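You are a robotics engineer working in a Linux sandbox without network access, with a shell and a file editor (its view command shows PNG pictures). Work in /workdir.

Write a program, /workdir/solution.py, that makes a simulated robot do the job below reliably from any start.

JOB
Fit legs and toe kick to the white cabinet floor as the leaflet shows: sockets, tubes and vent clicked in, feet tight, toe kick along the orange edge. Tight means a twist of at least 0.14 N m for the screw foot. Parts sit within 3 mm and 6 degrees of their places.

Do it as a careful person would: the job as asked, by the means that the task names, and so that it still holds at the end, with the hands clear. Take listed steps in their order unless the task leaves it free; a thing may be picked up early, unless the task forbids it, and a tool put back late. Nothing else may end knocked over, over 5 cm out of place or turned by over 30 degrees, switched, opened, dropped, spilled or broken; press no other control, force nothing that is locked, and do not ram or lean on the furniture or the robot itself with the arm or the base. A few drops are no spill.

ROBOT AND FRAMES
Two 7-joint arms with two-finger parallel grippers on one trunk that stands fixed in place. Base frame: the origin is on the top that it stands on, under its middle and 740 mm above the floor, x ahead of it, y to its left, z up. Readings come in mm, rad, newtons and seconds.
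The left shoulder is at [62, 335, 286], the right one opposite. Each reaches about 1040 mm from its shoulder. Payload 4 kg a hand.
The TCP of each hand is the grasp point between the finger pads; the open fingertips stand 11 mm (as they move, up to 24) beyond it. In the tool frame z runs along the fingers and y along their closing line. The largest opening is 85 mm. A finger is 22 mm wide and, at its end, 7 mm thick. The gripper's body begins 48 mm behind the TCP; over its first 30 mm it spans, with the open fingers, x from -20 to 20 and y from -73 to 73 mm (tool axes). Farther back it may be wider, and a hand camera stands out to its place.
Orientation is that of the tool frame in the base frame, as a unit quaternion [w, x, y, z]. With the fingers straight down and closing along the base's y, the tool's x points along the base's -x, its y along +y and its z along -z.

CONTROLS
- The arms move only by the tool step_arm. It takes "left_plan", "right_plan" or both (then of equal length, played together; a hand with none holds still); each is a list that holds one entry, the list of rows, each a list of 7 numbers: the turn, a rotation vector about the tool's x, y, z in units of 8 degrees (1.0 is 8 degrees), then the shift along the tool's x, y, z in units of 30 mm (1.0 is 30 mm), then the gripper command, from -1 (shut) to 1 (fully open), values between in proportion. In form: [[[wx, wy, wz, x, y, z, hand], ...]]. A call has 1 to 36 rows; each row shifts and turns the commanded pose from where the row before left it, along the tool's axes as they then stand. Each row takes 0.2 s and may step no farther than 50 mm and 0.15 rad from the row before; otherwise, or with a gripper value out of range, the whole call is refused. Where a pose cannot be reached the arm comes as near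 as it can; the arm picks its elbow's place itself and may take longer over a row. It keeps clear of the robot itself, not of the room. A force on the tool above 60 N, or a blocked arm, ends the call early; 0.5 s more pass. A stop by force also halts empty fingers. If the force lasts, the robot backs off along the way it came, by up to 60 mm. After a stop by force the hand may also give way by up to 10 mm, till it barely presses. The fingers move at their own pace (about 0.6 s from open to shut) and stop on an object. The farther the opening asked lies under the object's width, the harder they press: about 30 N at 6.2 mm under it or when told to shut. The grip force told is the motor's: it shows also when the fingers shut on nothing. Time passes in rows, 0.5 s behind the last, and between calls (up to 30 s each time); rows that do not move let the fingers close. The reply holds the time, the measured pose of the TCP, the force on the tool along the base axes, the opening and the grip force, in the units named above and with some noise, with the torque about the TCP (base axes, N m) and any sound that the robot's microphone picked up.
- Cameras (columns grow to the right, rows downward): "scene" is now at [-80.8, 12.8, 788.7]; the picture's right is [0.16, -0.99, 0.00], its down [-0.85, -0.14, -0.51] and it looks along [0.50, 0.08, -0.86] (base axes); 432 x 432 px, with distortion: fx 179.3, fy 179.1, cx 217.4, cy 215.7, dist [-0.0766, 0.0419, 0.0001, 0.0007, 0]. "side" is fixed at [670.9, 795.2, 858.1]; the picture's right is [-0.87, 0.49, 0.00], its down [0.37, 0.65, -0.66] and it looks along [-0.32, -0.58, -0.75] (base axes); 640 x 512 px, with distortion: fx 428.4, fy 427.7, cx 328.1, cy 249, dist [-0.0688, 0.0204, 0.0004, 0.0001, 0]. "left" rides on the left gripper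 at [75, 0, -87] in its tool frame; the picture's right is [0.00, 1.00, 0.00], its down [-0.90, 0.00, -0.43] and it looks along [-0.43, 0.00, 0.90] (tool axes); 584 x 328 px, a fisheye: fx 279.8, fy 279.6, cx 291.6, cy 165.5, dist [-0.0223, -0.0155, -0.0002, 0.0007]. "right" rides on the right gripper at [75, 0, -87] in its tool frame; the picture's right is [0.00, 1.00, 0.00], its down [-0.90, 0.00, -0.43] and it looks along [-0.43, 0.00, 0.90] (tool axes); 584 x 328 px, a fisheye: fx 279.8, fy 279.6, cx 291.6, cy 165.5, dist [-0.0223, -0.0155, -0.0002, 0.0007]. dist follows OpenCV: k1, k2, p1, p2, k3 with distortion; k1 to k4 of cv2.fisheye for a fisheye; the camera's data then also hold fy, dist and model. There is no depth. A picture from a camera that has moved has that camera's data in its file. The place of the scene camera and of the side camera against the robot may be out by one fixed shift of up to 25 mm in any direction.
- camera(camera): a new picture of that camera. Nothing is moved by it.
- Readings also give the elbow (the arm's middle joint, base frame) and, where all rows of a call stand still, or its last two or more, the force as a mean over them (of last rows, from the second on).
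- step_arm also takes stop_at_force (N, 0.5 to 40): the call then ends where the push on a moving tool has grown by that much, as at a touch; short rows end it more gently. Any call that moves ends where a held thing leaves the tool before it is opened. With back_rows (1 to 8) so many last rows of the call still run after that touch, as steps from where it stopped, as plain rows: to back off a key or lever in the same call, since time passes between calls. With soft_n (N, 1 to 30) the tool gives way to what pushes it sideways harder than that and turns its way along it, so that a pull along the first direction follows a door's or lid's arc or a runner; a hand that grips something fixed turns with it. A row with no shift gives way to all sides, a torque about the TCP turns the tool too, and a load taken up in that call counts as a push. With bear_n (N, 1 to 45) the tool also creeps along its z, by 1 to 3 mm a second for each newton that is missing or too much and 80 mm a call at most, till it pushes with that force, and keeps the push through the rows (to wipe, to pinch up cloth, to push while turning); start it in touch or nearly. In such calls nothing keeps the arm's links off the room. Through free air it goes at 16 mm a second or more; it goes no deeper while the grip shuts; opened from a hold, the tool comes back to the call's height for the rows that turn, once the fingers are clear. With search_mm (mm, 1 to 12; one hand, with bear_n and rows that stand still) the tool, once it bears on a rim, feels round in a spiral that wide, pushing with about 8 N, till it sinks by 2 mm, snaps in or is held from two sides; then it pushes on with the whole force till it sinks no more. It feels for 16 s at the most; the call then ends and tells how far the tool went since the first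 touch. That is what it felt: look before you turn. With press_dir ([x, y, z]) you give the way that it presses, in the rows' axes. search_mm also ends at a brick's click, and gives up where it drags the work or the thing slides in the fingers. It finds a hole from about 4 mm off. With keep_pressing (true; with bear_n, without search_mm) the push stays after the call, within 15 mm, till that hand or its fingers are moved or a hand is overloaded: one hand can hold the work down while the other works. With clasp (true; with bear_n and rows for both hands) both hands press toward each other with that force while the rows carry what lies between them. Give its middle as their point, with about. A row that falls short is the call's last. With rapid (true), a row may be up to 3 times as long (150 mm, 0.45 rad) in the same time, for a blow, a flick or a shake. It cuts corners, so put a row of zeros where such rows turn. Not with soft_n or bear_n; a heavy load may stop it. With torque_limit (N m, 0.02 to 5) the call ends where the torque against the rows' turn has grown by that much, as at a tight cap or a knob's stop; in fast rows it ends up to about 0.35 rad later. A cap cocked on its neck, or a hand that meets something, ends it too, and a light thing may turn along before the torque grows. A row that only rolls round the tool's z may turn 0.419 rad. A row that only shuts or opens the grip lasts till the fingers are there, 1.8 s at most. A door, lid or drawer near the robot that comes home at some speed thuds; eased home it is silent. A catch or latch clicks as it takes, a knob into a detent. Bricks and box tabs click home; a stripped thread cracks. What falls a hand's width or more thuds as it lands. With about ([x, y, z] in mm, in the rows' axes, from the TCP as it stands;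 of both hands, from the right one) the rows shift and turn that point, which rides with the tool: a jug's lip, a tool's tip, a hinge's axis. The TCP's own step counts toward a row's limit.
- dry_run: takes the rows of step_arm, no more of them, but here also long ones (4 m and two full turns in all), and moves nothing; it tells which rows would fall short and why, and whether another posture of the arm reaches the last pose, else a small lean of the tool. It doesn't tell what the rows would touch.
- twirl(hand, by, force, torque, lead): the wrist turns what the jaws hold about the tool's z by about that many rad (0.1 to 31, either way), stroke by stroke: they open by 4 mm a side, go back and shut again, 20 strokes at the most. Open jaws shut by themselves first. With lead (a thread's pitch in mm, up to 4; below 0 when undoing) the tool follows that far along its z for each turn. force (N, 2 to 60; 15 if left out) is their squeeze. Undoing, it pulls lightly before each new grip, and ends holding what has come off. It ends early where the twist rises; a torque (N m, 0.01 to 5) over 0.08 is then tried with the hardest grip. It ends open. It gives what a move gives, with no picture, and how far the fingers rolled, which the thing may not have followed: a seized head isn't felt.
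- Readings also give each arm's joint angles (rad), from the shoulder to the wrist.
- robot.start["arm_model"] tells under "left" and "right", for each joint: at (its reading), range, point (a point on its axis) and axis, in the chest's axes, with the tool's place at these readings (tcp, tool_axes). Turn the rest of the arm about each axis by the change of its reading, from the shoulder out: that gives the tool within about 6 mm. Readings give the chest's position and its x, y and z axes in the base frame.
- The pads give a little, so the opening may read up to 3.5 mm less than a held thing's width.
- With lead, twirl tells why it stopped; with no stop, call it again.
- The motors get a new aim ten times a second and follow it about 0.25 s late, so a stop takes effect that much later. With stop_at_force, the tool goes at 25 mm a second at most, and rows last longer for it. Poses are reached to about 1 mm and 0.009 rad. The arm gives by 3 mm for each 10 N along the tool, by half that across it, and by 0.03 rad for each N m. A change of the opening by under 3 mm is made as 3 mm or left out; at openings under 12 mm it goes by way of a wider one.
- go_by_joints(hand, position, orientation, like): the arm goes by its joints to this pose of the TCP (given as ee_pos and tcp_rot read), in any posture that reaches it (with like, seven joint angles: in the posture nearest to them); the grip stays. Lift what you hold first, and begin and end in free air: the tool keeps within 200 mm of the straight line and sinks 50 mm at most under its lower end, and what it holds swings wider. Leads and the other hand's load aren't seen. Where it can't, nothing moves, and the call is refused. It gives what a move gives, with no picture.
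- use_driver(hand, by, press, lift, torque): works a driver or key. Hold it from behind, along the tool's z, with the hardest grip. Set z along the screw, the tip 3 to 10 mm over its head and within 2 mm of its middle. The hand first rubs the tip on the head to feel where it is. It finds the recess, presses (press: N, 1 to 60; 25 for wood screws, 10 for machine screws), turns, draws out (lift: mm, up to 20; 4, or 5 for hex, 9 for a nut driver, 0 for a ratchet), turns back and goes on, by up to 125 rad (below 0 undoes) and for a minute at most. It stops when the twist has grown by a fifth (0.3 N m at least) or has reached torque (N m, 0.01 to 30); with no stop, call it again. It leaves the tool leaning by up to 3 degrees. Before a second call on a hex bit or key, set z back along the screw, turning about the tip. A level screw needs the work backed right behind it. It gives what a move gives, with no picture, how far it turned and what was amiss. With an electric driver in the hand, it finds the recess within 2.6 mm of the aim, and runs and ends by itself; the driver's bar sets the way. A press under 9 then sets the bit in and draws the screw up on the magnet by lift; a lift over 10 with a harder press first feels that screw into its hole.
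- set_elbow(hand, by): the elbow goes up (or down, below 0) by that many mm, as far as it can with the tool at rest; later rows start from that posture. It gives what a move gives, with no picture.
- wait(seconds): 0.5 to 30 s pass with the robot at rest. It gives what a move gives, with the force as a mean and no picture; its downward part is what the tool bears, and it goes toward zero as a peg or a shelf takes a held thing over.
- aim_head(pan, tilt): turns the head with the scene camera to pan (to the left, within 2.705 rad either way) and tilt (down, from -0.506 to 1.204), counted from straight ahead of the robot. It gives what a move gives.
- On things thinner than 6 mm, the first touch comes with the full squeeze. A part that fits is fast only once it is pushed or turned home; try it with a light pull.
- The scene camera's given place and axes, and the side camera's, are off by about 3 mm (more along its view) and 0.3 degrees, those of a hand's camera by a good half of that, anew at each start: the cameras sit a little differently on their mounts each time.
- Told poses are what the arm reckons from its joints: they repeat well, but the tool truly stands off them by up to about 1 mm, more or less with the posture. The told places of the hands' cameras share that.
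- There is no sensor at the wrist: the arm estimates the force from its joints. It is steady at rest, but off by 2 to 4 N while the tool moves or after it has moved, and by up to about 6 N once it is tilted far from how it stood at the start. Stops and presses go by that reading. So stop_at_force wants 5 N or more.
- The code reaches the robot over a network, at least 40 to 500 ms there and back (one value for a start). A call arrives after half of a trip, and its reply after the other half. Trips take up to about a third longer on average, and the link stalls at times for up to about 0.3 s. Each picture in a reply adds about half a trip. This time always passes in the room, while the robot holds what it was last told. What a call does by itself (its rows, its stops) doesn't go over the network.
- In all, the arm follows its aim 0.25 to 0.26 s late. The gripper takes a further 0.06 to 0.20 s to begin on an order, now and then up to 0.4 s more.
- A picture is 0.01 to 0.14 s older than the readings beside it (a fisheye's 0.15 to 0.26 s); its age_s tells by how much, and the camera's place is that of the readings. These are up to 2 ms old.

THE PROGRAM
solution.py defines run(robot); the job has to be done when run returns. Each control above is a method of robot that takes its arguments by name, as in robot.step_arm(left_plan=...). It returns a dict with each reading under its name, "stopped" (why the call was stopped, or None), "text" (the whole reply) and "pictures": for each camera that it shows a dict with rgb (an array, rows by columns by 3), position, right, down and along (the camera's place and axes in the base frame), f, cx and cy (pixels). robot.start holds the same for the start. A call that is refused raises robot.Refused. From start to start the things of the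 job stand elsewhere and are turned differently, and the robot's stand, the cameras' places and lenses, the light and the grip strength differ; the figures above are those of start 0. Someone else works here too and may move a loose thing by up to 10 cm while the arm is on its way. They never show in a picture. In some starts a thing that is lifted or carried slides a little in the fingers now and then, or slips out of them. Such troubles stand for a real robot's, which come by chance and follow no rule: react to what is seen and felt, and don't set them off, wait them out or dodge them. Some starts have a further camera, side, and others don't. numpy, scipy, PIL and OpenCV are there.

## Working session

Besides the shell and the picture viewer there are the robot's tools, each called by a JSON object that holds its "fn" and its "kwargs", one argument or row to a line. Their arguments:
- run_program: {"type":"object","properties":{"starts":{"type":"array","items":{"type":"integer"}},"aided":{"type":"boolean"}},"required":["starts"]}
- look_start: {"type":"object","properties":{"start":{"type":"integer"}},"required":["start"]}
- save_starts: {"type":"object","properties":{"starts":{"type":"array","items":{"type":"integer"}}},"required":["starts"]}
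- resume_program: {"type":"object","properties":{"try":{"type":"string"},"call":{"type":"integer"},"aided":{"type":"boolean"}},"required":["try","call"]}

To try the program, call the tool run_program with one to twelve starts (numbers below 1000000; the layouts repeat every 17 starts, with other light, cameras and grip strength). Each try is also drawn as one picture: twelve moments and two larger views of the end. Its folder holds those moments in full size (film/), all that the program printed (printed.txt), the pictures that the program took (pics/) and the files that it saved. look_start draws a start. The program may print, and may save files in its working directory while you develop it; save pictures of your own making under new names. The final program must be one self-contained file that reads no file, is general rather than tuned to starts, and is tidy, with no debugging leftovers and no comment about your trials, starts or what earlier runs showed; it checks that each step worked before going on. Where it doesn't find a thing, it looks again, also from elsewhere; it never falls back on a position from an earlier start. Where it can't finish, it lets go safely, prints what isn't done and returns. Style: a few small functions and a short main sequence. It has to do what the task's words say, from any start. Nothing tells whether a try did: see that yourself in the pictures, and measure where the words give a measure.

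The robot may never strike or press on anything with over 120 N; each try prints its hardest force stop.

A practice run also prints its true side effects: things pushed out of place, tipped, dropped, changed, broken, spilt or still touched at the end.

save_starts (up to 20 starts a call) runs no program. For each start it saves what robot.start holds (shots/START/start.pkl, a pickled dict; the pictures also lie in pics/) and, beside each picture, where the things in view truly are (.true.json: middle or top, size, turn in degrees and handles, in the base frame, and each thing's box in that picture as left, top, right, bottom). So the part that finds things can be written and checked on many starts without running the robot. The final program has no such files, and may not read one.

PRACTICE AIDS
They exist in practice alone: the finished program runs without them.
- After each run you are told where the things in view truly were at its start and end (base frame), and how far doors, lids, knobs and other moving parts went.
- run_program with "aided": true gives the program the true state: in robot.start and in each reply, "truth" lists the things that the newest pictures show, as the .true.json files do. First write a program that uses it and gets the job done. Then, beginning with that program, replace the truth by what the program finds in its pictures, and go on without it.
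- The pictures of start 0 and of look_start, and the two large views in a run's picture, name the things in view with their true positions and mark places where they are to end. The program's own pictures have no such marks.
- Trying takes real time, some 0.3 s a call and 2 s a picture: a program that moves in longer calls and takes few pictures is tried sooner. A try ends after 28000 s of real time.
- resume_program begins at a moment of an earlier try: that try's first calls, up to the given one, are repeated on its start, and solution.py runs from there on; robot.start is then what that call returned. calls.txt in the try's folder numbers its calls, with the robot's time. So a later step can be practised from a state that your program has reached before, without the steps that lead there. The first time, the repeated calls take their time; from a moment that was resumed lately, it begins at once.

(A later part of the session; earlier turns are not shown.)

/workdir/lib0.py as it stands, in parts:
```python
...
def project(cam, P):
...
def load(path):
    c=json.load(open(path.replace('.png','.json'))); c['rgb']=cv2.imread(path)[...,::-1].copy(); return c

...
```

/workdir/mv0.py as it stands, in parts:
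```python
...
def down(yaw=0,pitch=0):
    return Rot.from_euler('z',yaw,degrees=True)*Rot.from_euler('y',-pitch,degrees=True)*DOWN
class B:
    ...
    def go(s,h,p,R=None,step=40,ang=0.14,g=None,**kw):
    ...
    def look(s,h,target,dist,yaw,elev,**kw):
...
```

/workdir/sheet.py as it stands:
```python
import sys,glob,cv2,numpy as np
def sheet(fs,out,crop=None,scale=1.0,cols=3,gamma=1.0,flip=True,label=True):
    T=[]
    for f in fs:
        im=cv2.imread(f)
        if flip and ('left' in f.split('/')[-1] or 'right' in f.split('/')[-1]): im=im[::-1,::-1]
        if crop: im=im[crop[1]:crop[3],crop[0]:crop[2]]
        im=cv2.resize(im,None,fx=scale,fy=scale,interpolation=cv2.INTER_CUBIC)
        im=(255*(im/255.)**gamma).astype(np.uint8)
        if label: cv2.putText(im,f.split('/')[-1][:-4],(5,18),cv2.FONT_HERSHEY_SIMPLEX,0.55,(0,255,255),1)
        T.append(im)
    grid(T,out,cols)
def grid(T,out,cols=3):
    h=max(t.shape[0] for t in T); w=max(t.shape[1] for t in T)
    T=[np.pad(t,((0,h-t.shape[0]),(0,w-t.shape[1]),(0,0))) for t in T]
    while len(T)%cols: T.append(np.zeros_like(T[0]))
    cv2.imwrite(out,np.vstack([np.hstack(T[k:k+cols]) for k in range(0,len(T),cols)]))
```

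View /workdir/v/a.png

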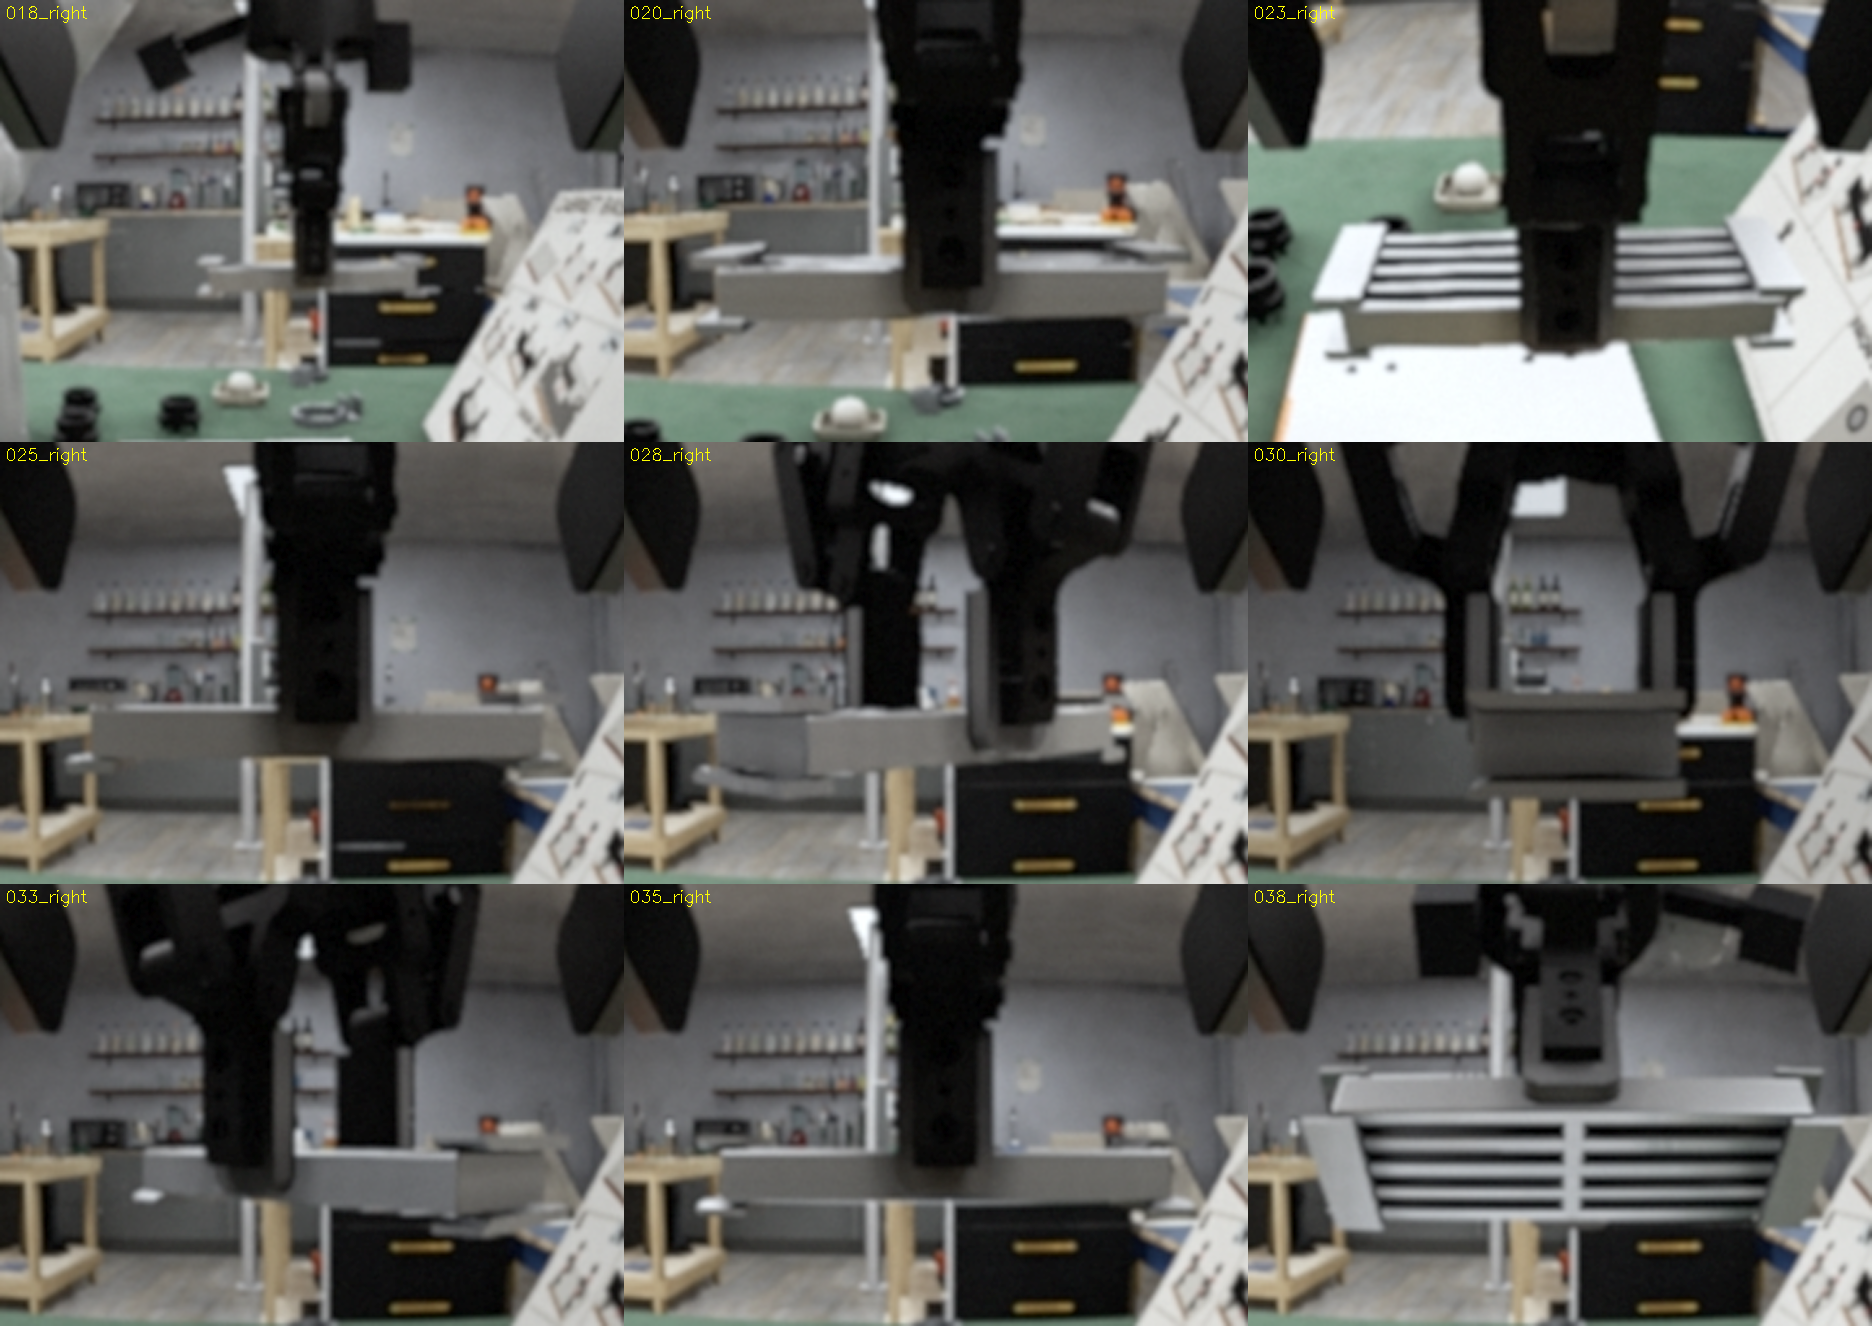

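View /workdir/v/b.png

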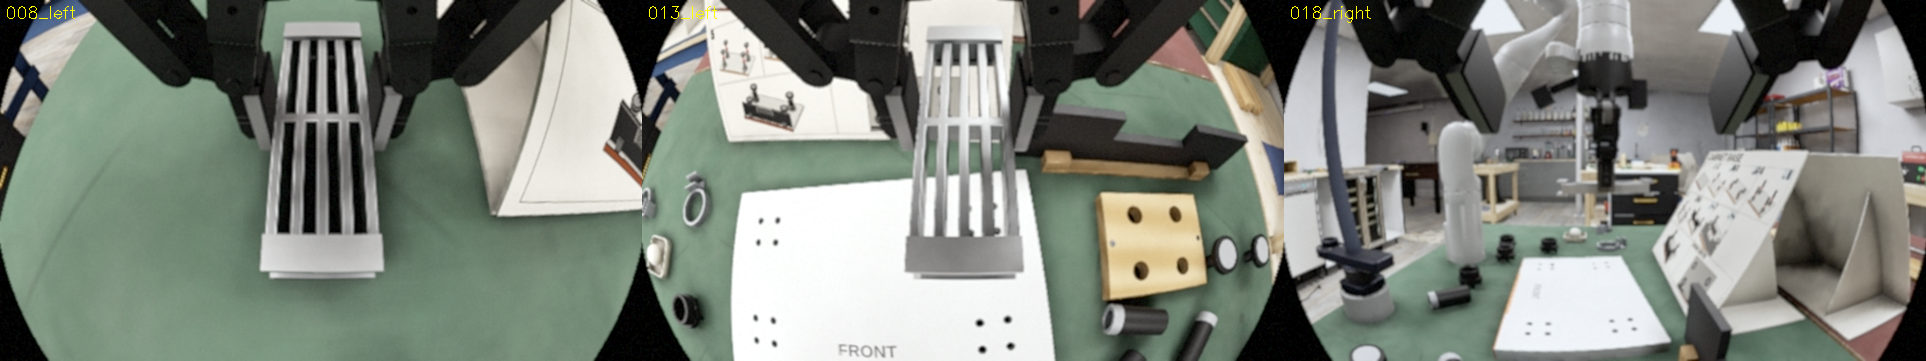

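```bash
cd /workdir; cat mv0.py > solution.py; cat >> solution.py <<'E'

def grip(b,h,g,n=4):
    b.g[h]=g
    b.last=b.r.step_arm(**{h+'_plan':[[[0,0,0,0,0,0,g]]*n]})
    print('grip',h,b.last[h+'_width'],b.last[h+'_grasp_force'],b.last[h+'_ft_force'],b.last['stopped'])

def run(robot):
    b=B(robot)
    b.go('left',[420,200,320],down(0))
    b.look('left',[600,165,125],140,0,40)
    b.look('left',[560,320,50],170,0,40)
    b.look('left',[485,290,19],160,0,40)
    b.look('left',[485,340,19],150,0,45)
    b.go('left',[420,300,200],down(0))
    b.look('left',[485,290,19],180,0,80)
    b.go('left',[420,300,200],down(0))
    b.go('left',[420,150,200],down(70))
    b.look('left',[470,230,19],170,70,45)
    b.go('left',[420,150,200],down(70))
    b.go('left',[420,300,200],down(0))
    b.go('left',[300,430,120],down(0,-10))
    b.go('left',[266,396,100],down(0,-10),g=0.6)
    b.go('left',[266,396,35],down(0,-10),step=20)
    grip(b,'left',-1)
    robot.camera(camera='left')
    b.go('left',[266,396,120],step=20)
    b.go('left',[350,300,200],down(0,-10))
    b.go('left',[350,110,130],down(0,-10))
    robot.camera(camera='left')
    b.go('right',[400,-300,300],down(45))
    b.go('right',[400,-200,300],down(90))
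    b.look('right',[350,110,120],170,90,15)
    b.go('right',[400,-200,300],down(90))
    b.go('left',[350,50,230],down(0,-10))
    b.look('right',[350,50,220],170,90,0)
    b.go('left',[350,50,230],Rot.from_euler('x',-45,degrees=True)*down(0,-10))
    robot.camera(camera='right')
    b.go('left',[350,50,230],Rot.from_euler('x',-80,degrees=True)*down(0,-10))
    robot.camera(camera='right')
E
```

```text
(no output)
```

{"fn": "run_program", "kwargs": {
  "starts": [7]
}}

```text
start 7: the program ran to its end; ended at 50 s after 39 calls; force stops 0; side effects: cabsocket is still touched; picture: runs/005_start7/film.png
truly, at the start (base frame, mm): cabinet floor middle [340.0, 110.0, 9.0], turned -89.0 degrees; toe kick clip middle [404.0, 354.0, 14.0], turned 69.0 degrees; toe kick clip middle [445.0, 478.0, 14.0], turned -59.0 degrees; toe kick board middle [515.0, -170.0, 50.0], turned -90.0 degrees; leg socket middle [145.0, 215.0, 19.0], turned -178.0 degrees; leg tube middle [234.0, -349.0, 15.0], turned 107.0 degrees; screw foot middle [139.0, -119.0, 22.0], turned -176.0 degrees; leg socket middle [266.0, 396.0, 19.0], turned -132.0 degrees; leg tube middle [299.0, -162.0, 15.0], turned 102.0 degrees; screw foot middle [133.0, -23.0, 22.0], turned 23.0 degrees; leg socket middle [524.0, 586.0, 19.0], turned -81.0 degrees; leg tube middle [131.0, 60.0, 15.0], turned -156.0 degrees; screw foot middle [223.0, -215.0, 22.0], turned 133.0 degrees; leg tube middle [327.0, -336.0, 15.0], turned 66.0 degrees; screw foot middle [421.0, -313.0, 22.0], turned 82.0 degrees; air vent middle [485.0, 290.0, 19.0], turned -90.0 degrees
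truly, at the end (base frame, mm): cabinet floor middle [340.0, 110.0, 9.0], turned -89.0 degrees; toe kick clip middle [404.0, 354.0, 14.0], turned 69.0 degrees; toe kick clip middle [445.0, 478.0, 14.0], turned -59.0 degrees; toe kick board middle [515.0, -170.0, 50.0], turned -90.0 degrees; leg socket middle [145.0, 215.0, 19.0], turned -178.0 degrees; leg tube middle [234.0, -349.0, 15.0], turned 107.0 degrees; screw foot middle [139.0, -119.0, 22.0], turned -176.0 degrees; leg socket middle [350.0, 33.0, 227.0], turned -168.0 degrees; leg tube middle [299.0, -162.0, 15.0], turned 102.0 degrees; screw foot middle [133.0, -23.0, 22.0], turned 23.0 degrees; leg socket middle [524.0, 586.0, 19.0], turned -81.0 degrees; leg tube middle [131.0, 60.0, 15.0], turned -156.0 degrees; screw foot middle [223.0, -215.0, 22.0], turned 133.0 degrees; leg socket middle [97.0, 422.0, 19.0], turned 99.0 degrees; leg tube middle [327.0, -336.0, 15.0], turned 66.0 degrees; screw foot middle [421.0, -313.0, 22.0], turned 82.0 degrees
.2 320.  111.3] -> [535.  320.4 111.1] ang err 0.006 F [-0.5, 0.0, 0.5] w 85.1 None t 5.4 []
left go [466.9 290.   73.9] -> [467.  289.8  73.2] ang err 0.004 F [-1.0, 1.8, -0.5] w 85.1 None t 6.8 []
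left go [478.8 340.   68.2] -> [479.  340.3  68.4] ang err 0.005 F [0.0, -1.3, 0.0] w 85.1 None t 8.1 []
left go [420 300 200] -> [420.  299.6 200. ] ang err 0.007 F [-0.8, 0.6, -1.1] w 85.1 None t 10.0 []
left go [502.9 290.   92.4] -> [502.4 290.8  92.6] ang err 0.009 F [-0.4, 1.6, -2.0] w 85.1 None t 12.2 []
left go [420 300 200] -> [420.2 300.  200.3] ang err 0.007 F [0.1, -0.9, -1.4] w 85.1 None t 14.0 []
left go [420 150 200] -> [419.5 149.9 200.4] ang err 0.004 F [-0.4, 1.3, 0.6] w 85.1 None t 16.6 []
left go [463.  210.9  82.4] -> [463.3 210.7  82.4] ang err 0.006 F [-1.3, 0.3, -0.9] w 85.1 None t 18.1 []
left go [420 150 200] -> [420.7 149.2 199.4] ang err 0.007 F [-0.6, -0.3, 0.6] w 85.1 None t 20.4 []
left go [420 300 200] -> [420.3 300.1 199.8] ang err 0.009 F [0.0, -0.3, -0.9] w 85.1 None t 22.9 []
left go [300 430 120] -> [299.6 430.  120. ] ang err 0.002 F [0.1, -0.1, -0.9] w 85.1 None t 24.5 []
left go [266 396 100] -> [265.7 397.3 100. ] ang err 0.006 F [-0.7, 0.6, -1.0] w 68.4 None t 25.5 []
left go [266 396  35] -> [266.  394.7  35.3] ang err 0.007 F [0.1, 0.7, 0.0] w 68.4 None t 26.9 []
grip left 49.9 29.3 [1.2, 1.2, 0.3] None
left go [266 396 120] -> [265.3 397.  119.3] ang err 0.002 F [-0.2, 1.2, -2.4] w 49.9 None t 30.6 []
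left go [350 300 200] -> [349.9 299.6 201.6] ang err 0.004 F [-0.2, 1.6, -1.6] w 49.9 None t 32.0 []
left go [350 110 130] -> [351.  110.3 129.5] ang err 0.007 F [-0.3, 1.0, -2.4] w 49.9 None t 33.9 []
right go [ 400 -300  300] -> [ 399.8 -299.9  300.1] ang err 0.002 F [-0.8, 0.1, 2.6] w 85.1 None t 35.9 []
right go [ 400 -200  300] -> [ 399.9 -199.9  300.5] ang err 0.003 F [0.1, -1.9, 1.6] w 85.1 None t 37.7 []
right go [350.   60.7 164.7] -> [350.1  59.7 164.4] ang err 0.003 F [1.9, 0.0, 2.9] w 85.1 None t 40.1 []
right go [ 400 -200  300] -> [ 400.6 -199.9  299.9] ang err 0.008 F [-2.0, 0.8, 2.6] w 85.1 None t 42.7 []
left go [350  50 230] -> [349.7  49.9 230.4] ang err 0.007 F [0.2, 1.1, -0.7] w 49.9 None t 44.0 []
right go [350.   -9.2 250.4] -> [350.9  -8.8 250.7] ang err 0.004 F [2.3, 0.1, 2.3] w 85.1 None t 46.4 []
left go [350  50 230] -> [350.4  49.9 230. ] ang err 0.007 F [1.8, 3.5, -1.4] w 49.9 None t 48.4 []
left go [350  50 230] -> [350.   49.9 230.3] ang err 0.004 F [3.1, 5.5, -4.2] w 49.9 None t 50.2 []
```

```bash
cd /workdir; python3 -c "
from sheet import *
fs=sorted(glob.glob('runs/005_start7/pics/*.png'))[4:]
print(fs)
sheet(fs[:12],'v/a.png',(172,64,412,234),2.6,3,0.7)
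"
```

```text
['runs/005_start7/pics/003_left.png', 'runs/005_start7/pics/006_left.png', 'runs/005_start7/pics/008_left.png', 'runs/005_start7/pics/010_left.png', 'runs/005_start7/pics/014_left.png', 'runs/005_start7/pics/019_left.png', 'runs/005_start7/pics/027_left.png', 'runs/005_start7/pics/032_left.png', 'runs/005_start7/pics/037_right.png', 'runs/005_start7/pics/042_right.png', 'runs/005_start7/pics/045_right.png', 'runs/005_start7/pics/047_right.png']
```

View /workdir/v/a.png

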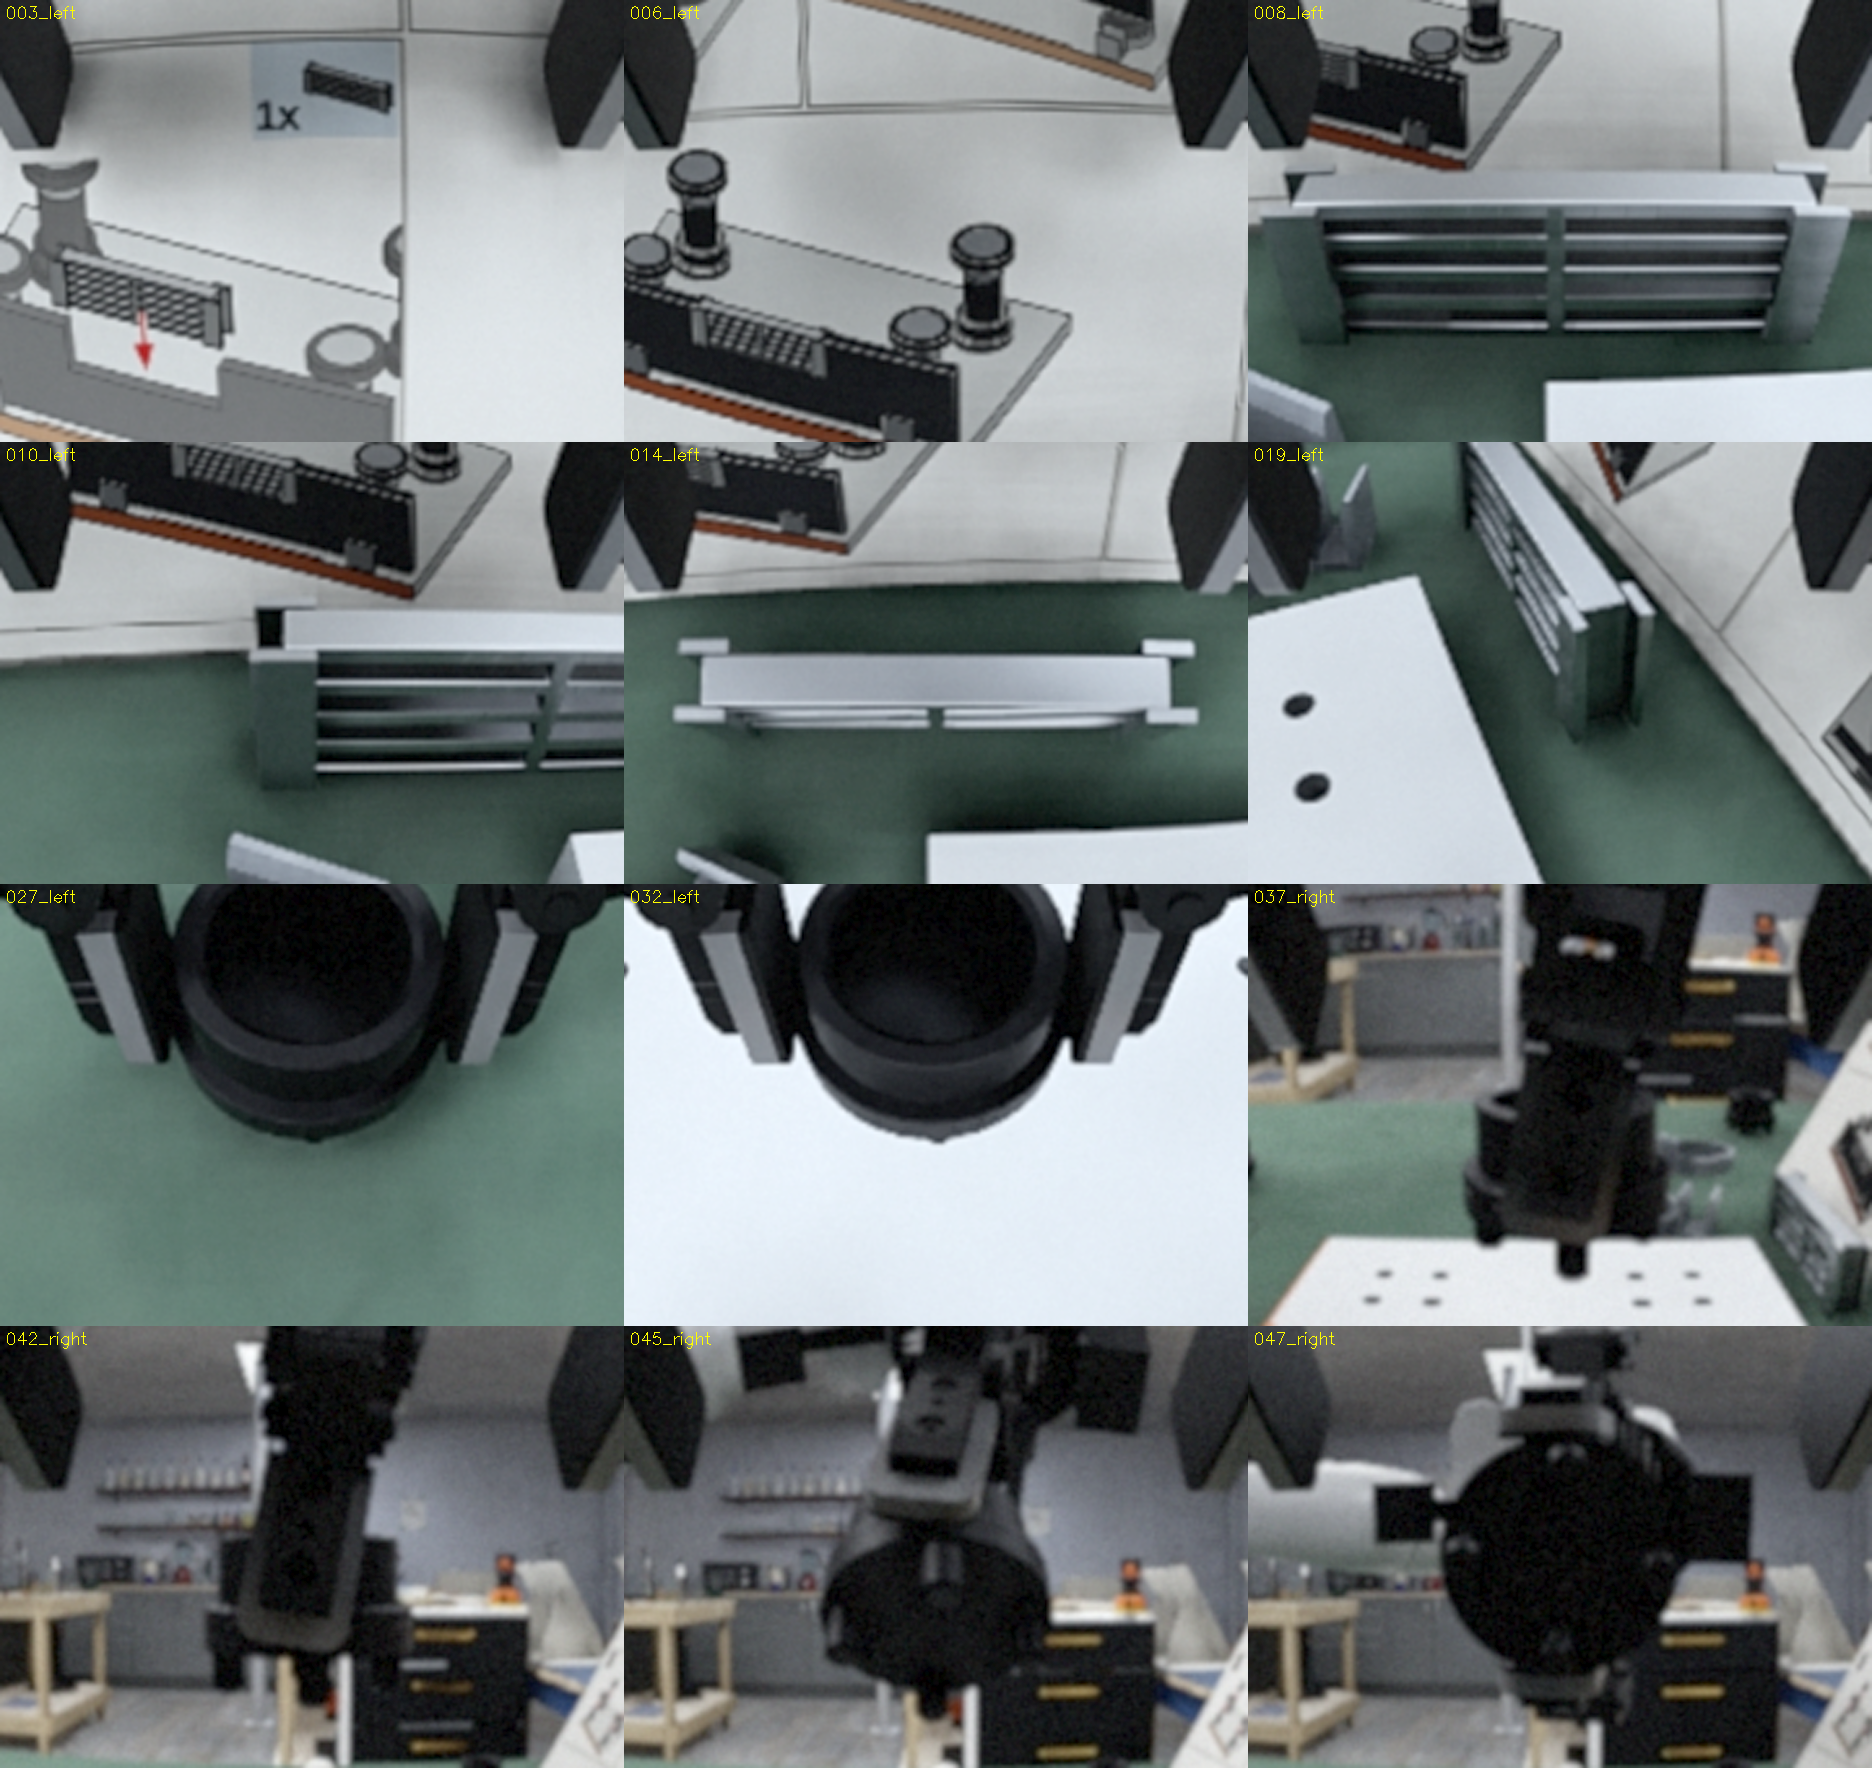

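```bash
cd /workdir; cat >> lib0.py <<'E'

def plane(cam,o,eu,ev,ur,vr,res=0.5,gridmm=10,gamma=0.6):
    us=np.arange(ur[0],ur[1],res); vs=np.arange(vr[1],vr[0],-res)
    U,V=np.meshgrid(us,vs)
    P=np.array(o,float)+U[...,None]*np.array(eu)+V[...,None]*np.array(ev)
    uv=project(cam,P).astype(np.float32)
    im=cv2.remap(cam['rgb'],uv[...,0],uv[...,1],cv2.INTER_CUBIC)
    im=(255*(im/255.)**gamma).astype(np.uint8)
    ov=im.copy()
    for u in np.arange(np.ceil(ur[0]/gridmm)*gridmm,ur[1],gridmm):
        x=int(round((u-ur[0])/res)); cv2.line(ov,(x,0),(x,im.shape[0]),(255,255,0) if u else (255,0,0),1)
    for v in np.arange(np.ceil(vr[0]/gridmm)*gridmm,vr[1],gridmm):
        y=int(round((vr[1]-v)/res)); cv2.line(ov,(0,y),(im.shape[1],y),(255,255,0) if v else (255,0,0),1)
    im=cv2.addWeighted(im,0.7,ov,0.3,0)
    for u in np.arange(np.ceil(ur[0]/gridmm)*gridmm,ur[1],gridmm):
        cv2.putText(im,'%g'%u,(int((u-ur[0])/res)-8,10),cv2.FONT_HERSHEY_SIMPLEX,0.35,(255,0,0),1)
    for v in np.arange(np.ceil(vr[0]/gridmm)*gridmm,vr[1],gridmm):
        cv2.putText(im,'%g'%v,(0,int((vr[1]-v)/res)),cv2.FONT_HERSHEY_SIMPLEX,0.35,(255,0,0),1)
    return im[...,::-1].copy()
E
python3 -c "
from lib0 import *
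from sheet import *
a=plane(load('runs/004_start0/pics/018_right.png'),[400.2,49.5,231.6],[1,0,0],[0,0,1],(-130,90),(-40,300),0.4,20)
b=plane(load('runs/004_start0/pics/030_right.png'),[400.8,50.1,230.5],[1,0,0],[0,0,1],(-90,90),(-40,120),0.3,10)
c=plane(load('runs/004_start0/pics/018_right.png'),[0,0,0],[1,0,0],[0,0,1],(-150,150),(-20,400),0.5,20)
d=plane(load('runs/005_start7/pics/042_right.png'),[349.7,49.9,230.4],[1,0,0],[0,0,1],(-40,40),(-45,25),0.12,5,0.4)
b=np.vstack([b,cv2.resize(d,(b.shape[1],int(d.shape[0]*b.shape[1]/d.shape[1])))])
grid([a,b,c],'v/a.png')
"
```

```text
(no output)
```

View /workdir/v/a.png

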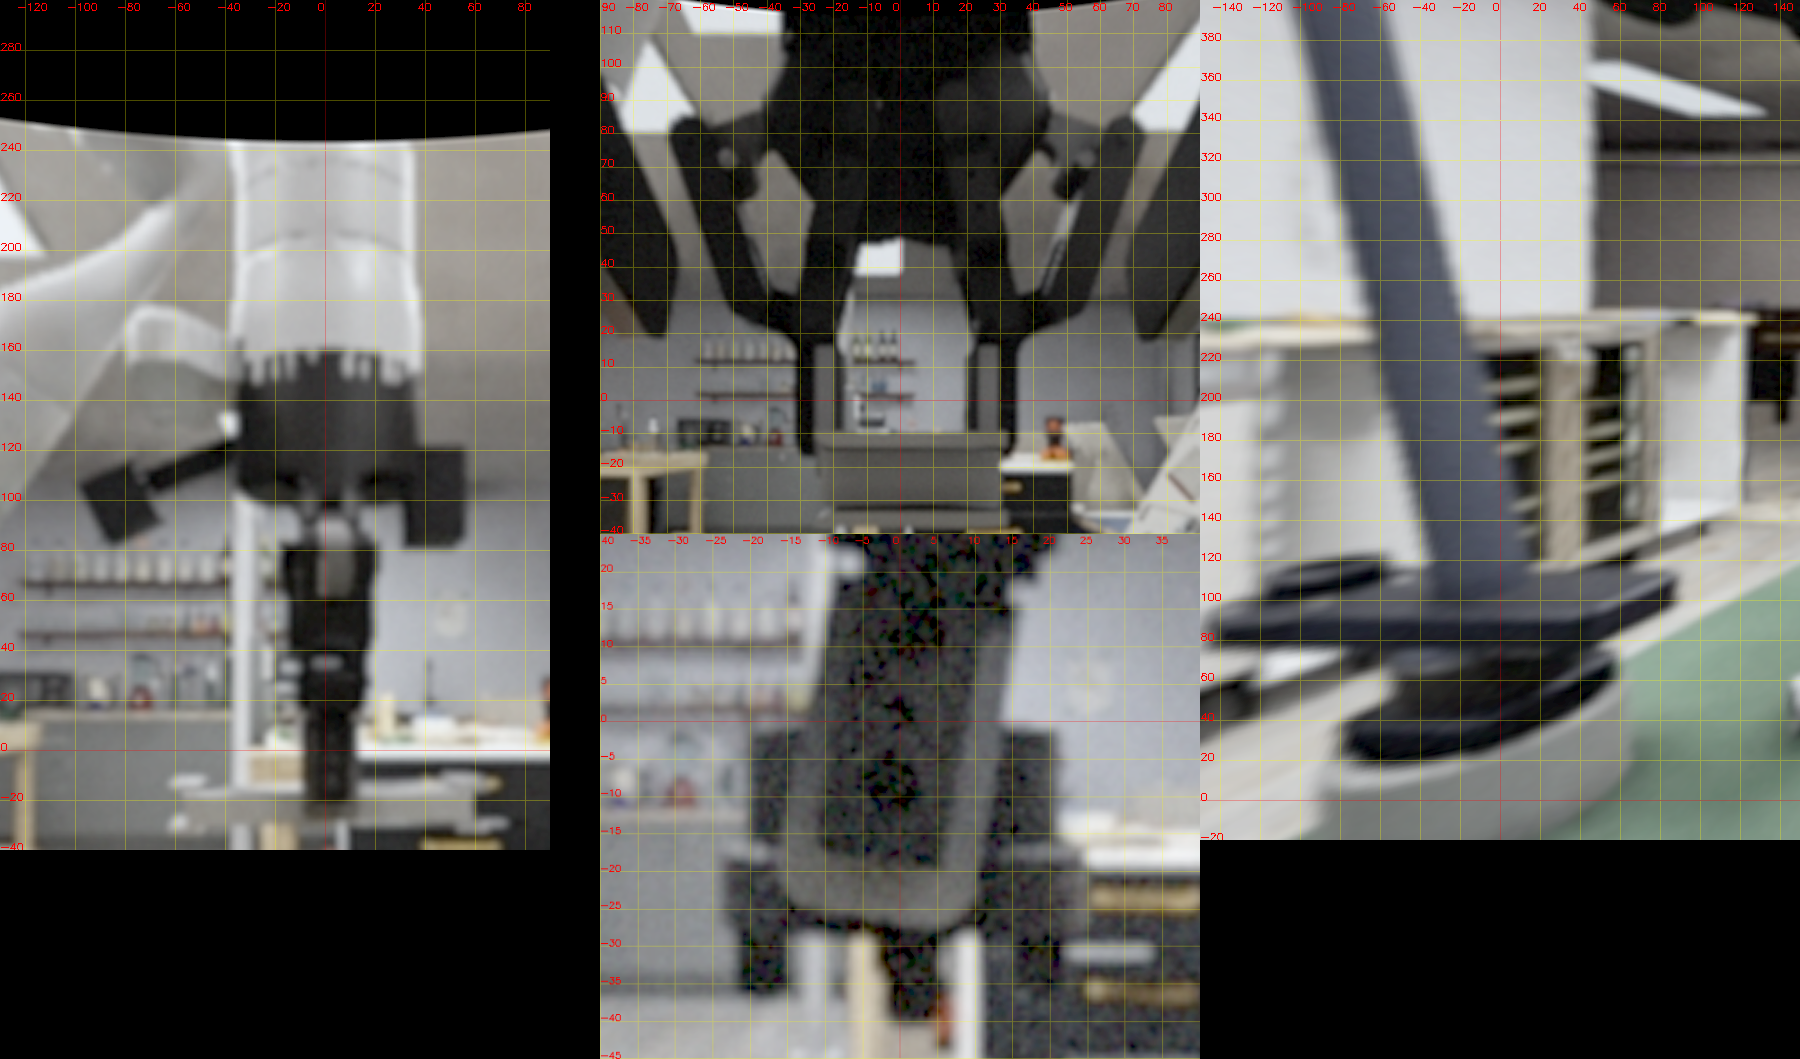

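```bash
cd /workdir; cat > kin0.py <<'E'
import numpy as np, cv2, time
from scipy.spatial.transform import Rotation
def frame(pos=(0,0,0),yaw=0,pitch=0,roll=0):
    T=np.eye(4); T[:3,:3]=Rotation.from_euler('ZYX',[yaw,pitch,roll],degrees=True).as_matrix(); T[:3,3]=pos; return T
def rv(R): return Rotation.from_matrix(R[:3,:3]).as_rotvec()
def hand(pos,yaw=0,pitch=0): return frame(pos,yaw,180-pitch)
class Kin:
    def __init__(s,start,side):
        m=start['arm_model'][side]; c=np.array(start['chest position'])
        s.at=np.array(m['at']); s.lim=np.array(m['range']); s.pt=np.array(m['point'])+c
        s.ax=np.array(m['axis']); s.ax/=np.linalg.norm(s.ax,axis=1)[:,None]
        s.T=np.eye(4); s.T[:3,:3]=Rotation.from_matrix(np.array(m['tool_axes']).T).as_matrix(); s.T[:3,3]=m['tcp']+c
    def fk(s,q):
        R=np.eye(3); t=np.zeros(3); P=[];A=[]
        for p,a,d in zip(s.pt,s.ax,q-s.at):
            P.append(R@p+t); A.append(R@a)
            R=R@cv2.Rodrigues(a*d)[0]; t=P[-1]-R@p
        T=np.eye(4); T[:3,:3]=R; T[:3,3]=t
        return T@s.T,np.array(P),np.array(A)
    def ik(s,G,q,pull=0.3):
        q=np.array(q,float)
        for i in range(60):
            T,P,A=s.fk(q)
            e=np.r_[(G[:3,3]-T[:3,3])/300,rv(G@np.linalg.inv(T))]
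            J=np.vstack([np.cross(A,T[:3,3]-P).T/300,A.T])
            Ji=J.T@np.linalg.inv(J@J.T+1e-3*np.eye(6))
            n=np.zeros(7); n[2]=-q[2]*pull*(i<25)
            d=Ji@e+n-Ji@(J@n)
            q+=d*min(1,0.5/np.abs(d).max())
            if np.abs(d).max()<1e-3: break
        return q,np.abs(e).max()
E
cat kin0.py > solution.py; cat >> solution.py <<'E'
def run(robot):
    K={h:Kin(robot.start,h) for h in ('left','right')}
    st={'r':robot.start}
    def pose(h):
        r=st['r']; T=np.eye(4); T[:3,:3]=Rotation.from_quat(r[h+'_tcp_rot'],scalar_first=True).as_matrix(); T[:3,3]=r[h+'_ee_pos']; return T
    def gj(h,G,wind=0):
        q,e=K[h].ik(G,st['r'][h+'_joint angles'])
        q[6]=(q[6]+np.pi)%(2*np.pi)-np.pi
        t0=st['r']['time_s']
        try:
            st['r']=robot.go_by_joints(hand=h,position=G[:3,3].tolist(),orientation=Rotation.from_matrix(G[:3,:3]).as_quat(scalar_first=True).tolist(),like=q.tolist())
        except robot.Refused as x:
            print('refused',x,q.round(2)); return
        r=st['r']; qa=np.array(r[h+'_joint angles'])
        print(h,G[:3,3],'q',q.round(2),'dq',(qa-q).round(2),'err',(pose(h)[:3,3]-G[:3,3]).round(1),'fk err',(K[h].fk(qa)[0][:3,3]-pose(h)[:3,3]).round(1),'dt %.1f'%(r['time_s']-t0),r['stopped'],[k for k in r if k not in robot.start])
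    def rows(h,R):
        a=pose(h); st['r']=robot.step_arm(**{h+'_plan':[R]}); d=np.linalg.inv(a)@pose(h)
        print(R[0],len(R),'->',d[:3,3].round(1),np.degrees(rv(d)).round(2))
    gj('left',hand([400,100,300]))
    gj('left',hand([400,100,300],90))
    gj('left',hand([400,100,300],-90))
    gj('left',hand([250,620,330],45))
    gj('left',hand([250,-100,330],0))
    gj('left',hand([200,330,300],0))
    gj('left',hand([250,620,330],45))
    gj('right',hand([215,295,200],90))
    gj('right',hand([330,0,200],90,45))
    gj('right',hand([330,0,200],90))
    for i in range(3): rows('right',[[0,0,0,0,0,0,1]])
    for i in range(4): rows('right',[[0,0,0,0.5/30,0,0,1]])
    for i in range(3): rows('right',[[0,0,0,0,-1/30,0,1]])
    for i in range(3): rows('right',[[0,0,0,0,0,10/30,1]])
    for i in range(3): rows('right',[[0,0,0.5/8,0,0,0,1]])
    for i in range(2): rows('right',[[0,0,0,0,0,-10/30,1]]*3+[[0,0,0,0,0,0,1]]*3)
E
```

```text
(no output)
```

{"fn": "run_program", "kwargs": {
  "starts": [0]
}}

```text
start 0: the program ran to its end; ended at 100 s after 28 calls; force stops 0; side effects: none; picture: runs/006_start0/film.png
truly, at the start (base frame, mm): cabinet floor middle [350.0, 147.0, 9.0], turned -82.0 degrees; toe kick clip middle [420.0, 456.0, 14.0], turned 112.0 degrees; toe kick clip middle [396.0, 645.0, 14.0], turned -13.0 degrees; toe kick board middle [515.0, -170.0, 50.0], turned -90.0 degrees; leg socket middle [137.0, 174.0, 19.0], turned -8.0 degrees; leg tube middle [265.0, -236.0, 15.0], turned -38.0 degrees; screw foot middle [138.0, -153.0, 22.0], turned 24.0 degrees; leg socket middle [136.0, 435.0, 19.0], turned 111.0 degrees; leg tube middle [136.0, 81.0, 15.0], turned -136.0 degrees; screw foot middle [211.0, -371.0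, 22.0], turned -49.0 degrees; leg socket middle [162.0, 335.0, 19.0], turned 75.0 degrees; leg tube middle [244.0, -116.0, 15.0], turned 134.0 degrees; screw foot middle [369.0, -283.0, 22.0], turned -63.0 degrees; leg socket middle [257.0, 416.0, 19.0], turned 129.0 degrees; leg tube middle [311.0, -140.0, 15.0], turned 79.0 degrees; screw foot middle [364.0, -384.0, 22.0], turned -57.0 degrees
truly, at the end (base frame, mm): cabinet floor middle [350.0, 147.0, 9.0], turned -82.0 degrees; toe kick clip middle [420.0, 456.0, 14.0], turned 112.0 degrees; toe kick clip middle [396.0, 645.0, 14.0], turned -13.0 degrees; toe kick board middle [515.0, -170.0, 50.0], turned -90.0 degrees; leg socket middle [137.0, 174.0, 19.0], turned -8.0 degrees; leg tube middle [265.0, -236.0, 15.0], turned -38.0 degrees; screw foot middle [138.0, -153.0, 22.0], turned 24.0 degrees; leg socket middle [136.0, 435.0, 19.0], turned 111.0 degrees; leg tube middle [136.0, 81.0, 15.0], turned -136.0 degrees; screw foot middle [211.0, -371.0, 22.0], turned -49.0 degrees; leg socket middle [162.0, 335.0, 19.0], turned 75.0 degrees; leg tube middle [244.0, -116.0, 15.0], turned 134.0 degrees; screw foot middle [369.0, -283.0, 22.0], turned -63.0 degrees; leg socket middle [257.0, 416.0, 19.0], turned 129.0 degrees; leg tube middle [311.0, -140.0, 15.0], turned 79.0 degrees; screw foot middle [364.0, -384.0, 22.0], turned -57.0 degrees
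20. 330.] q [-0.98  0.09  0.02  1.69 -0.    1.36 -2.93] dq [ 0.03 -0.    0.03  0.   -0.   -0.   -0.  ] err [-0.1 -0.4  0. ] fk err [-0.9  0.1  0.1] dt 5.0 None []
left [ 250. -100.  330.] q [-1.81 -1.43 -0.28  1.3  -2.    2.83  2.89] dq [ 0.47  0.71 -1.4  -0.02  1.28 -1.12 -0.27] err [-0.4  0.  -0.3] fk err [ 0.7 -0.1  0.1] dt 17.1 None []
left [200. 330. 300.] q [-0.19 -0.41 -0.1   2.18 -0.04  1.37 -3.03] dq [-0.06 -0.   -0.03 -0.   -0.01  0.    0.04] err [ 0.  -0.1 -0.1] fk err [0.5 0.5 0.5] dt 17.3 None []
left [250. 620. 330.] q [-0.99  0.09  0.01  1.69 -0.    1.36 -2.93] dq [ 0.02 -0.    0.03  0.   -0.   -0.    0.  ] err [ 0.   0.2 -0.2] fk err [-0.4 -0.  -0.1] dt 2.9 None []
right [215. 295. 200.] q [ 1.32  0.91 -0.01  0.78  0.01  1.46 -2.9 ] dq [ 0.01 -0.    0.03  0.01 -0.02 -0.01  0.01] err [-0.3  0.2 -0.7] fk err [-0.1 -0.1 -0.3] dt 5.2 None []
right [330.   0. 200.] q [ 0.35  0.31 -0.05  2.28 -1.35  0.72 -0.81] dq [ 0.02 -0.    0.02  0.   -0.    0.01 -0.  ] err [-0.4  0.3  0.1] fk err [ 0.2 -0.4 -0.5] dt 7.0 None []
right [330.   0. 200.] q [ 0.89  0.39  0.    1.74 -0.    1.02 -2.45] dq [ 0.02  0.    0.03 -0.   -0.01  0.    0.01] err [ 0.2 -0.1 -0.4] fk err [-0.5  0.2  0.3] dt 5.7 None []
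[0, 0, 0, 0, 0, 0, 1] 1 -> [-0.   0.1 -0.1] [ 0. -0.  0.]
[0, 0, 0, 0, 0, 0, 1] 1 -> [0.1 0.  0.1] [ 0. -0.  0.]
[0, 0, 0, 0, 0, 0, 1] 1 -> [-0.  0.  0.] [ 0. -0.  0.]
[0, 0, 0, 0.016666666666666666, 0, 0, 1] 1 -> [-0.  0.  0.] [ 0. -0.  0.]
[0, 0, 0, 0.016666666666666666, 0, 0, 1] 1 -> [ 0.9 -0.3  0.4] [ 0. -0.  0.]
[0, 0, 0, 0.016666666666666666, 0, 0, 1] 1 -> [-0.1 -0.  -0.1] [ 0. -0.  0.]
[0, 0, 0, 0.016666666666666666, 0, 0, 1] 1 -> [ 0.9  0.5 -0.9] [ 0. -0.  0.]
[0, 0, 0, 0, -0.03333333333333333, 0, 1] 1 -> [-0.3 -1.1 -0.3] [ 0. -0.  0.]
[0, 0, 0, 0, -0.03333333333333333, 0, 1] 1 -> [-0.1 -1.   0.2] [ 0. -0.  0.]
[0, 0, 0, 0, -0.03333333333333333, 0, 1] 1 -> [ 1.  -1.2  0. ] [ 0. -0.  0.]
[0, 0, 0, 0, 0, 0.3333333333333333, 1] 1 -> [-0.1 -0.  10.4] [ 0. -0.  0.]
[0, 0, 0, 0, 0, 0.3333333333333333, 1] 1 -> [-0.4 -0.   9.5] [ 0. -0.  0.]
[0, 0, 0, 0, 0, 0.3333333333333333, 1] 1 -> [ 0.3 -0.1 10.8] [ 0. -0.  0.]
[0, 0, 0.0625, 0, 0, 0, 1] 1 -> [ 0.1  0.6 -0.5] [-0.   -0.    0.49]
[0, 0, 0.0625, 0, 0, 0, 1] 1 -> [-0.1  0.1 -0. ] [-0.    0.    0.49]
[0, 0, 0.0625, 0, 0, 0, 1] 1 -> [0. 0. 0.] [-0.08 -0.08  0.49]
[0, 0, 0, 0, 0, -0.3333333333333333, 1] 6 -> [ -0.1  -0.3 -30. ] [0. 0. 0.]
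[0, 0, 0, 0, 0, -0.3333333333333333, 1] 6 -> [ -0.2  -0.2 -29.7] [0. 0. 0.]
```

```bash
cd /workdir; ls runs; head -c 2500 runs/006_start0/printed.txt
```

```text
002_start0
003_start0
004_start0
005_start7
006_start0
left [400. 100. 300.] q [ 0.59  0.26 -0.    1.58  0.    1.3   2.55] dq [-0.04 -0.   -0.05 -0.    0.01  0.   -0.01] err [0.2 0.5 0.9] fk err [-0.4  0.4 -0.4] dt 2.7 None []
left [400. 100. 300.] q [ 0.59  0.26  0.    1.58 -0.    1.3   0.98] dq [ 0.04 -0.    0.05  0.   -0.01 -0.    0.01] err [ 0.1  0.1 -0.2] fk err [-0.   0.  -0.2] dt 5.5 None []
left [400. 100. 300.] q [ 0.6   0.26  0.01  1.58 -0.    1.3  -2.16] dq [ 0.01  0.    0.02  0.   -0.01 -0.    0.01] err [ 0.2  0.5 -0.2] fk err [-0.1  0.2 -0.6] dt 10.1 None []
left [250. 620. 330.] q [-0.98  0.09  0.02  1.69 -0.    1.36 -2.93] dq [ 0.03 -0.    0.03  0.   -0.   -0.   -0.  ] err [-0.1 -0.4  0. ] fk err [-0.9  0.1  0.1] dt 5.0 None []
left [ 250. -100.  330.] q [-1.81 -1.43 -0.28  1.3  -2.    2.83  2.89] dq [ 0.47  0.71 -1.4  -0.02  1.28 -1.12 -0.27] err [-0.4  0.  -0.3] fk err [ 0.7 -0.1  0.1] dt 17.1 None []
left [200. 330. 300.] q [-0.19 -0.41 -0.1   2.18 -0.04  1.37 -3.03] dq [-0.06 -0.   -0.03 -0.   -0.01  0.    0.04] err [ 0.  -0.1 -0.1] fk err [0.5 0.5 0.5] dt 17.3 None []
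left [250. 620. 330.] q [-0.99  0.09  0.01  1.69 -0.    1.36 -2.93] dq [ 0.02 -0.    0.03  0.   -0.   -0.    0.  ] err [ 0.   0.2 -0.2] fk err [-0.4 -0.  -0.1] dt 2.9 None []
right [215. 295. 200.] q [ 1.32  0.91 -0.01  0.78  0.01  1.46 -2.9 ] dq [ 0.01 -0.    0.03  0.01 -0.02 -0.01  0.01] err [-0.3  0.2 -0.7] fk err [-0.1 -0.1 -0.3] dt 5.2 None []
right [330.   0. 200.] q [ 0.35  0.31 -0.05  2.28 -1.35  0.72 -0.81] dq [ 0.02 -0.    0.02  0.   -0.    0.01 -0.  ] err [-0.4  0.3  0.1] fk err [ 0.2 -0.4 -0.5] dt 7.0 None []
right [330.   0. 200.] q [ 0.89  0.39  0.    1.74 -0.    1.02 -2.45] dq [ 0.02  0.    0.03 -0.   -0.01  0.    0.01] err [ 0.2 -0.1 -0.4] fk err [-0.5  0.2  0.3] dt 5.7 None []
[0, 0, 0, 0, 0, 0, 1] 1 -> [-0.   0.1 -0.1] [ 0. -0.  0.]
[0, 0, 0, 0, 0, 0, 1] 1 -> [0.1 0.  0.1] [ 0. -0.  0.]
[0, 0, 0, 0, 0, 0, 1] 1 -> [-0.  0.  0.] [ 0. -0.  0.]
[0, 0, 0, 0.016666666666666666, 0, 0, 1] 1 -> [-0.  0.  0.] [ 0. -0.  0.]
[0, 0, 0, 0.016666666666666666, 0, 0, 1] 1 -> [ 0.9 -0.3  0.4] [ 0. -0.  0.]
[0, 0, 0, 0.016666666666666666, 0, 0, 1] 1 -> [-0.1 -0.  -0.1] [ 0. -0.  0.]
[0, 0, 0, 0.016666666666666666, 0, 0, 1] 1 -> [ 0.9  0.5 -0.9] [ 0. -0.  0.]
[0, 0, 0, 0, -0.03333333333333333, 0, 1] 1 -> [-0.3 -1.1 -0.3] [ 0. -0.  0.]
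[0, 0, 0, 0, -0.03333333333333333, 0, 1] 1 -> [-0.1 -1.   0.2] [ 0. -0.  0.]
[0, 0, 0, 0, -0.03333333333333333, 0, 1] 1 -> [ 1.  -1.2  0. ] [ 0. -0.  0.]
[0, 0, 0, 0, 0, 0.3333333333333333, 1] 1 ->
```

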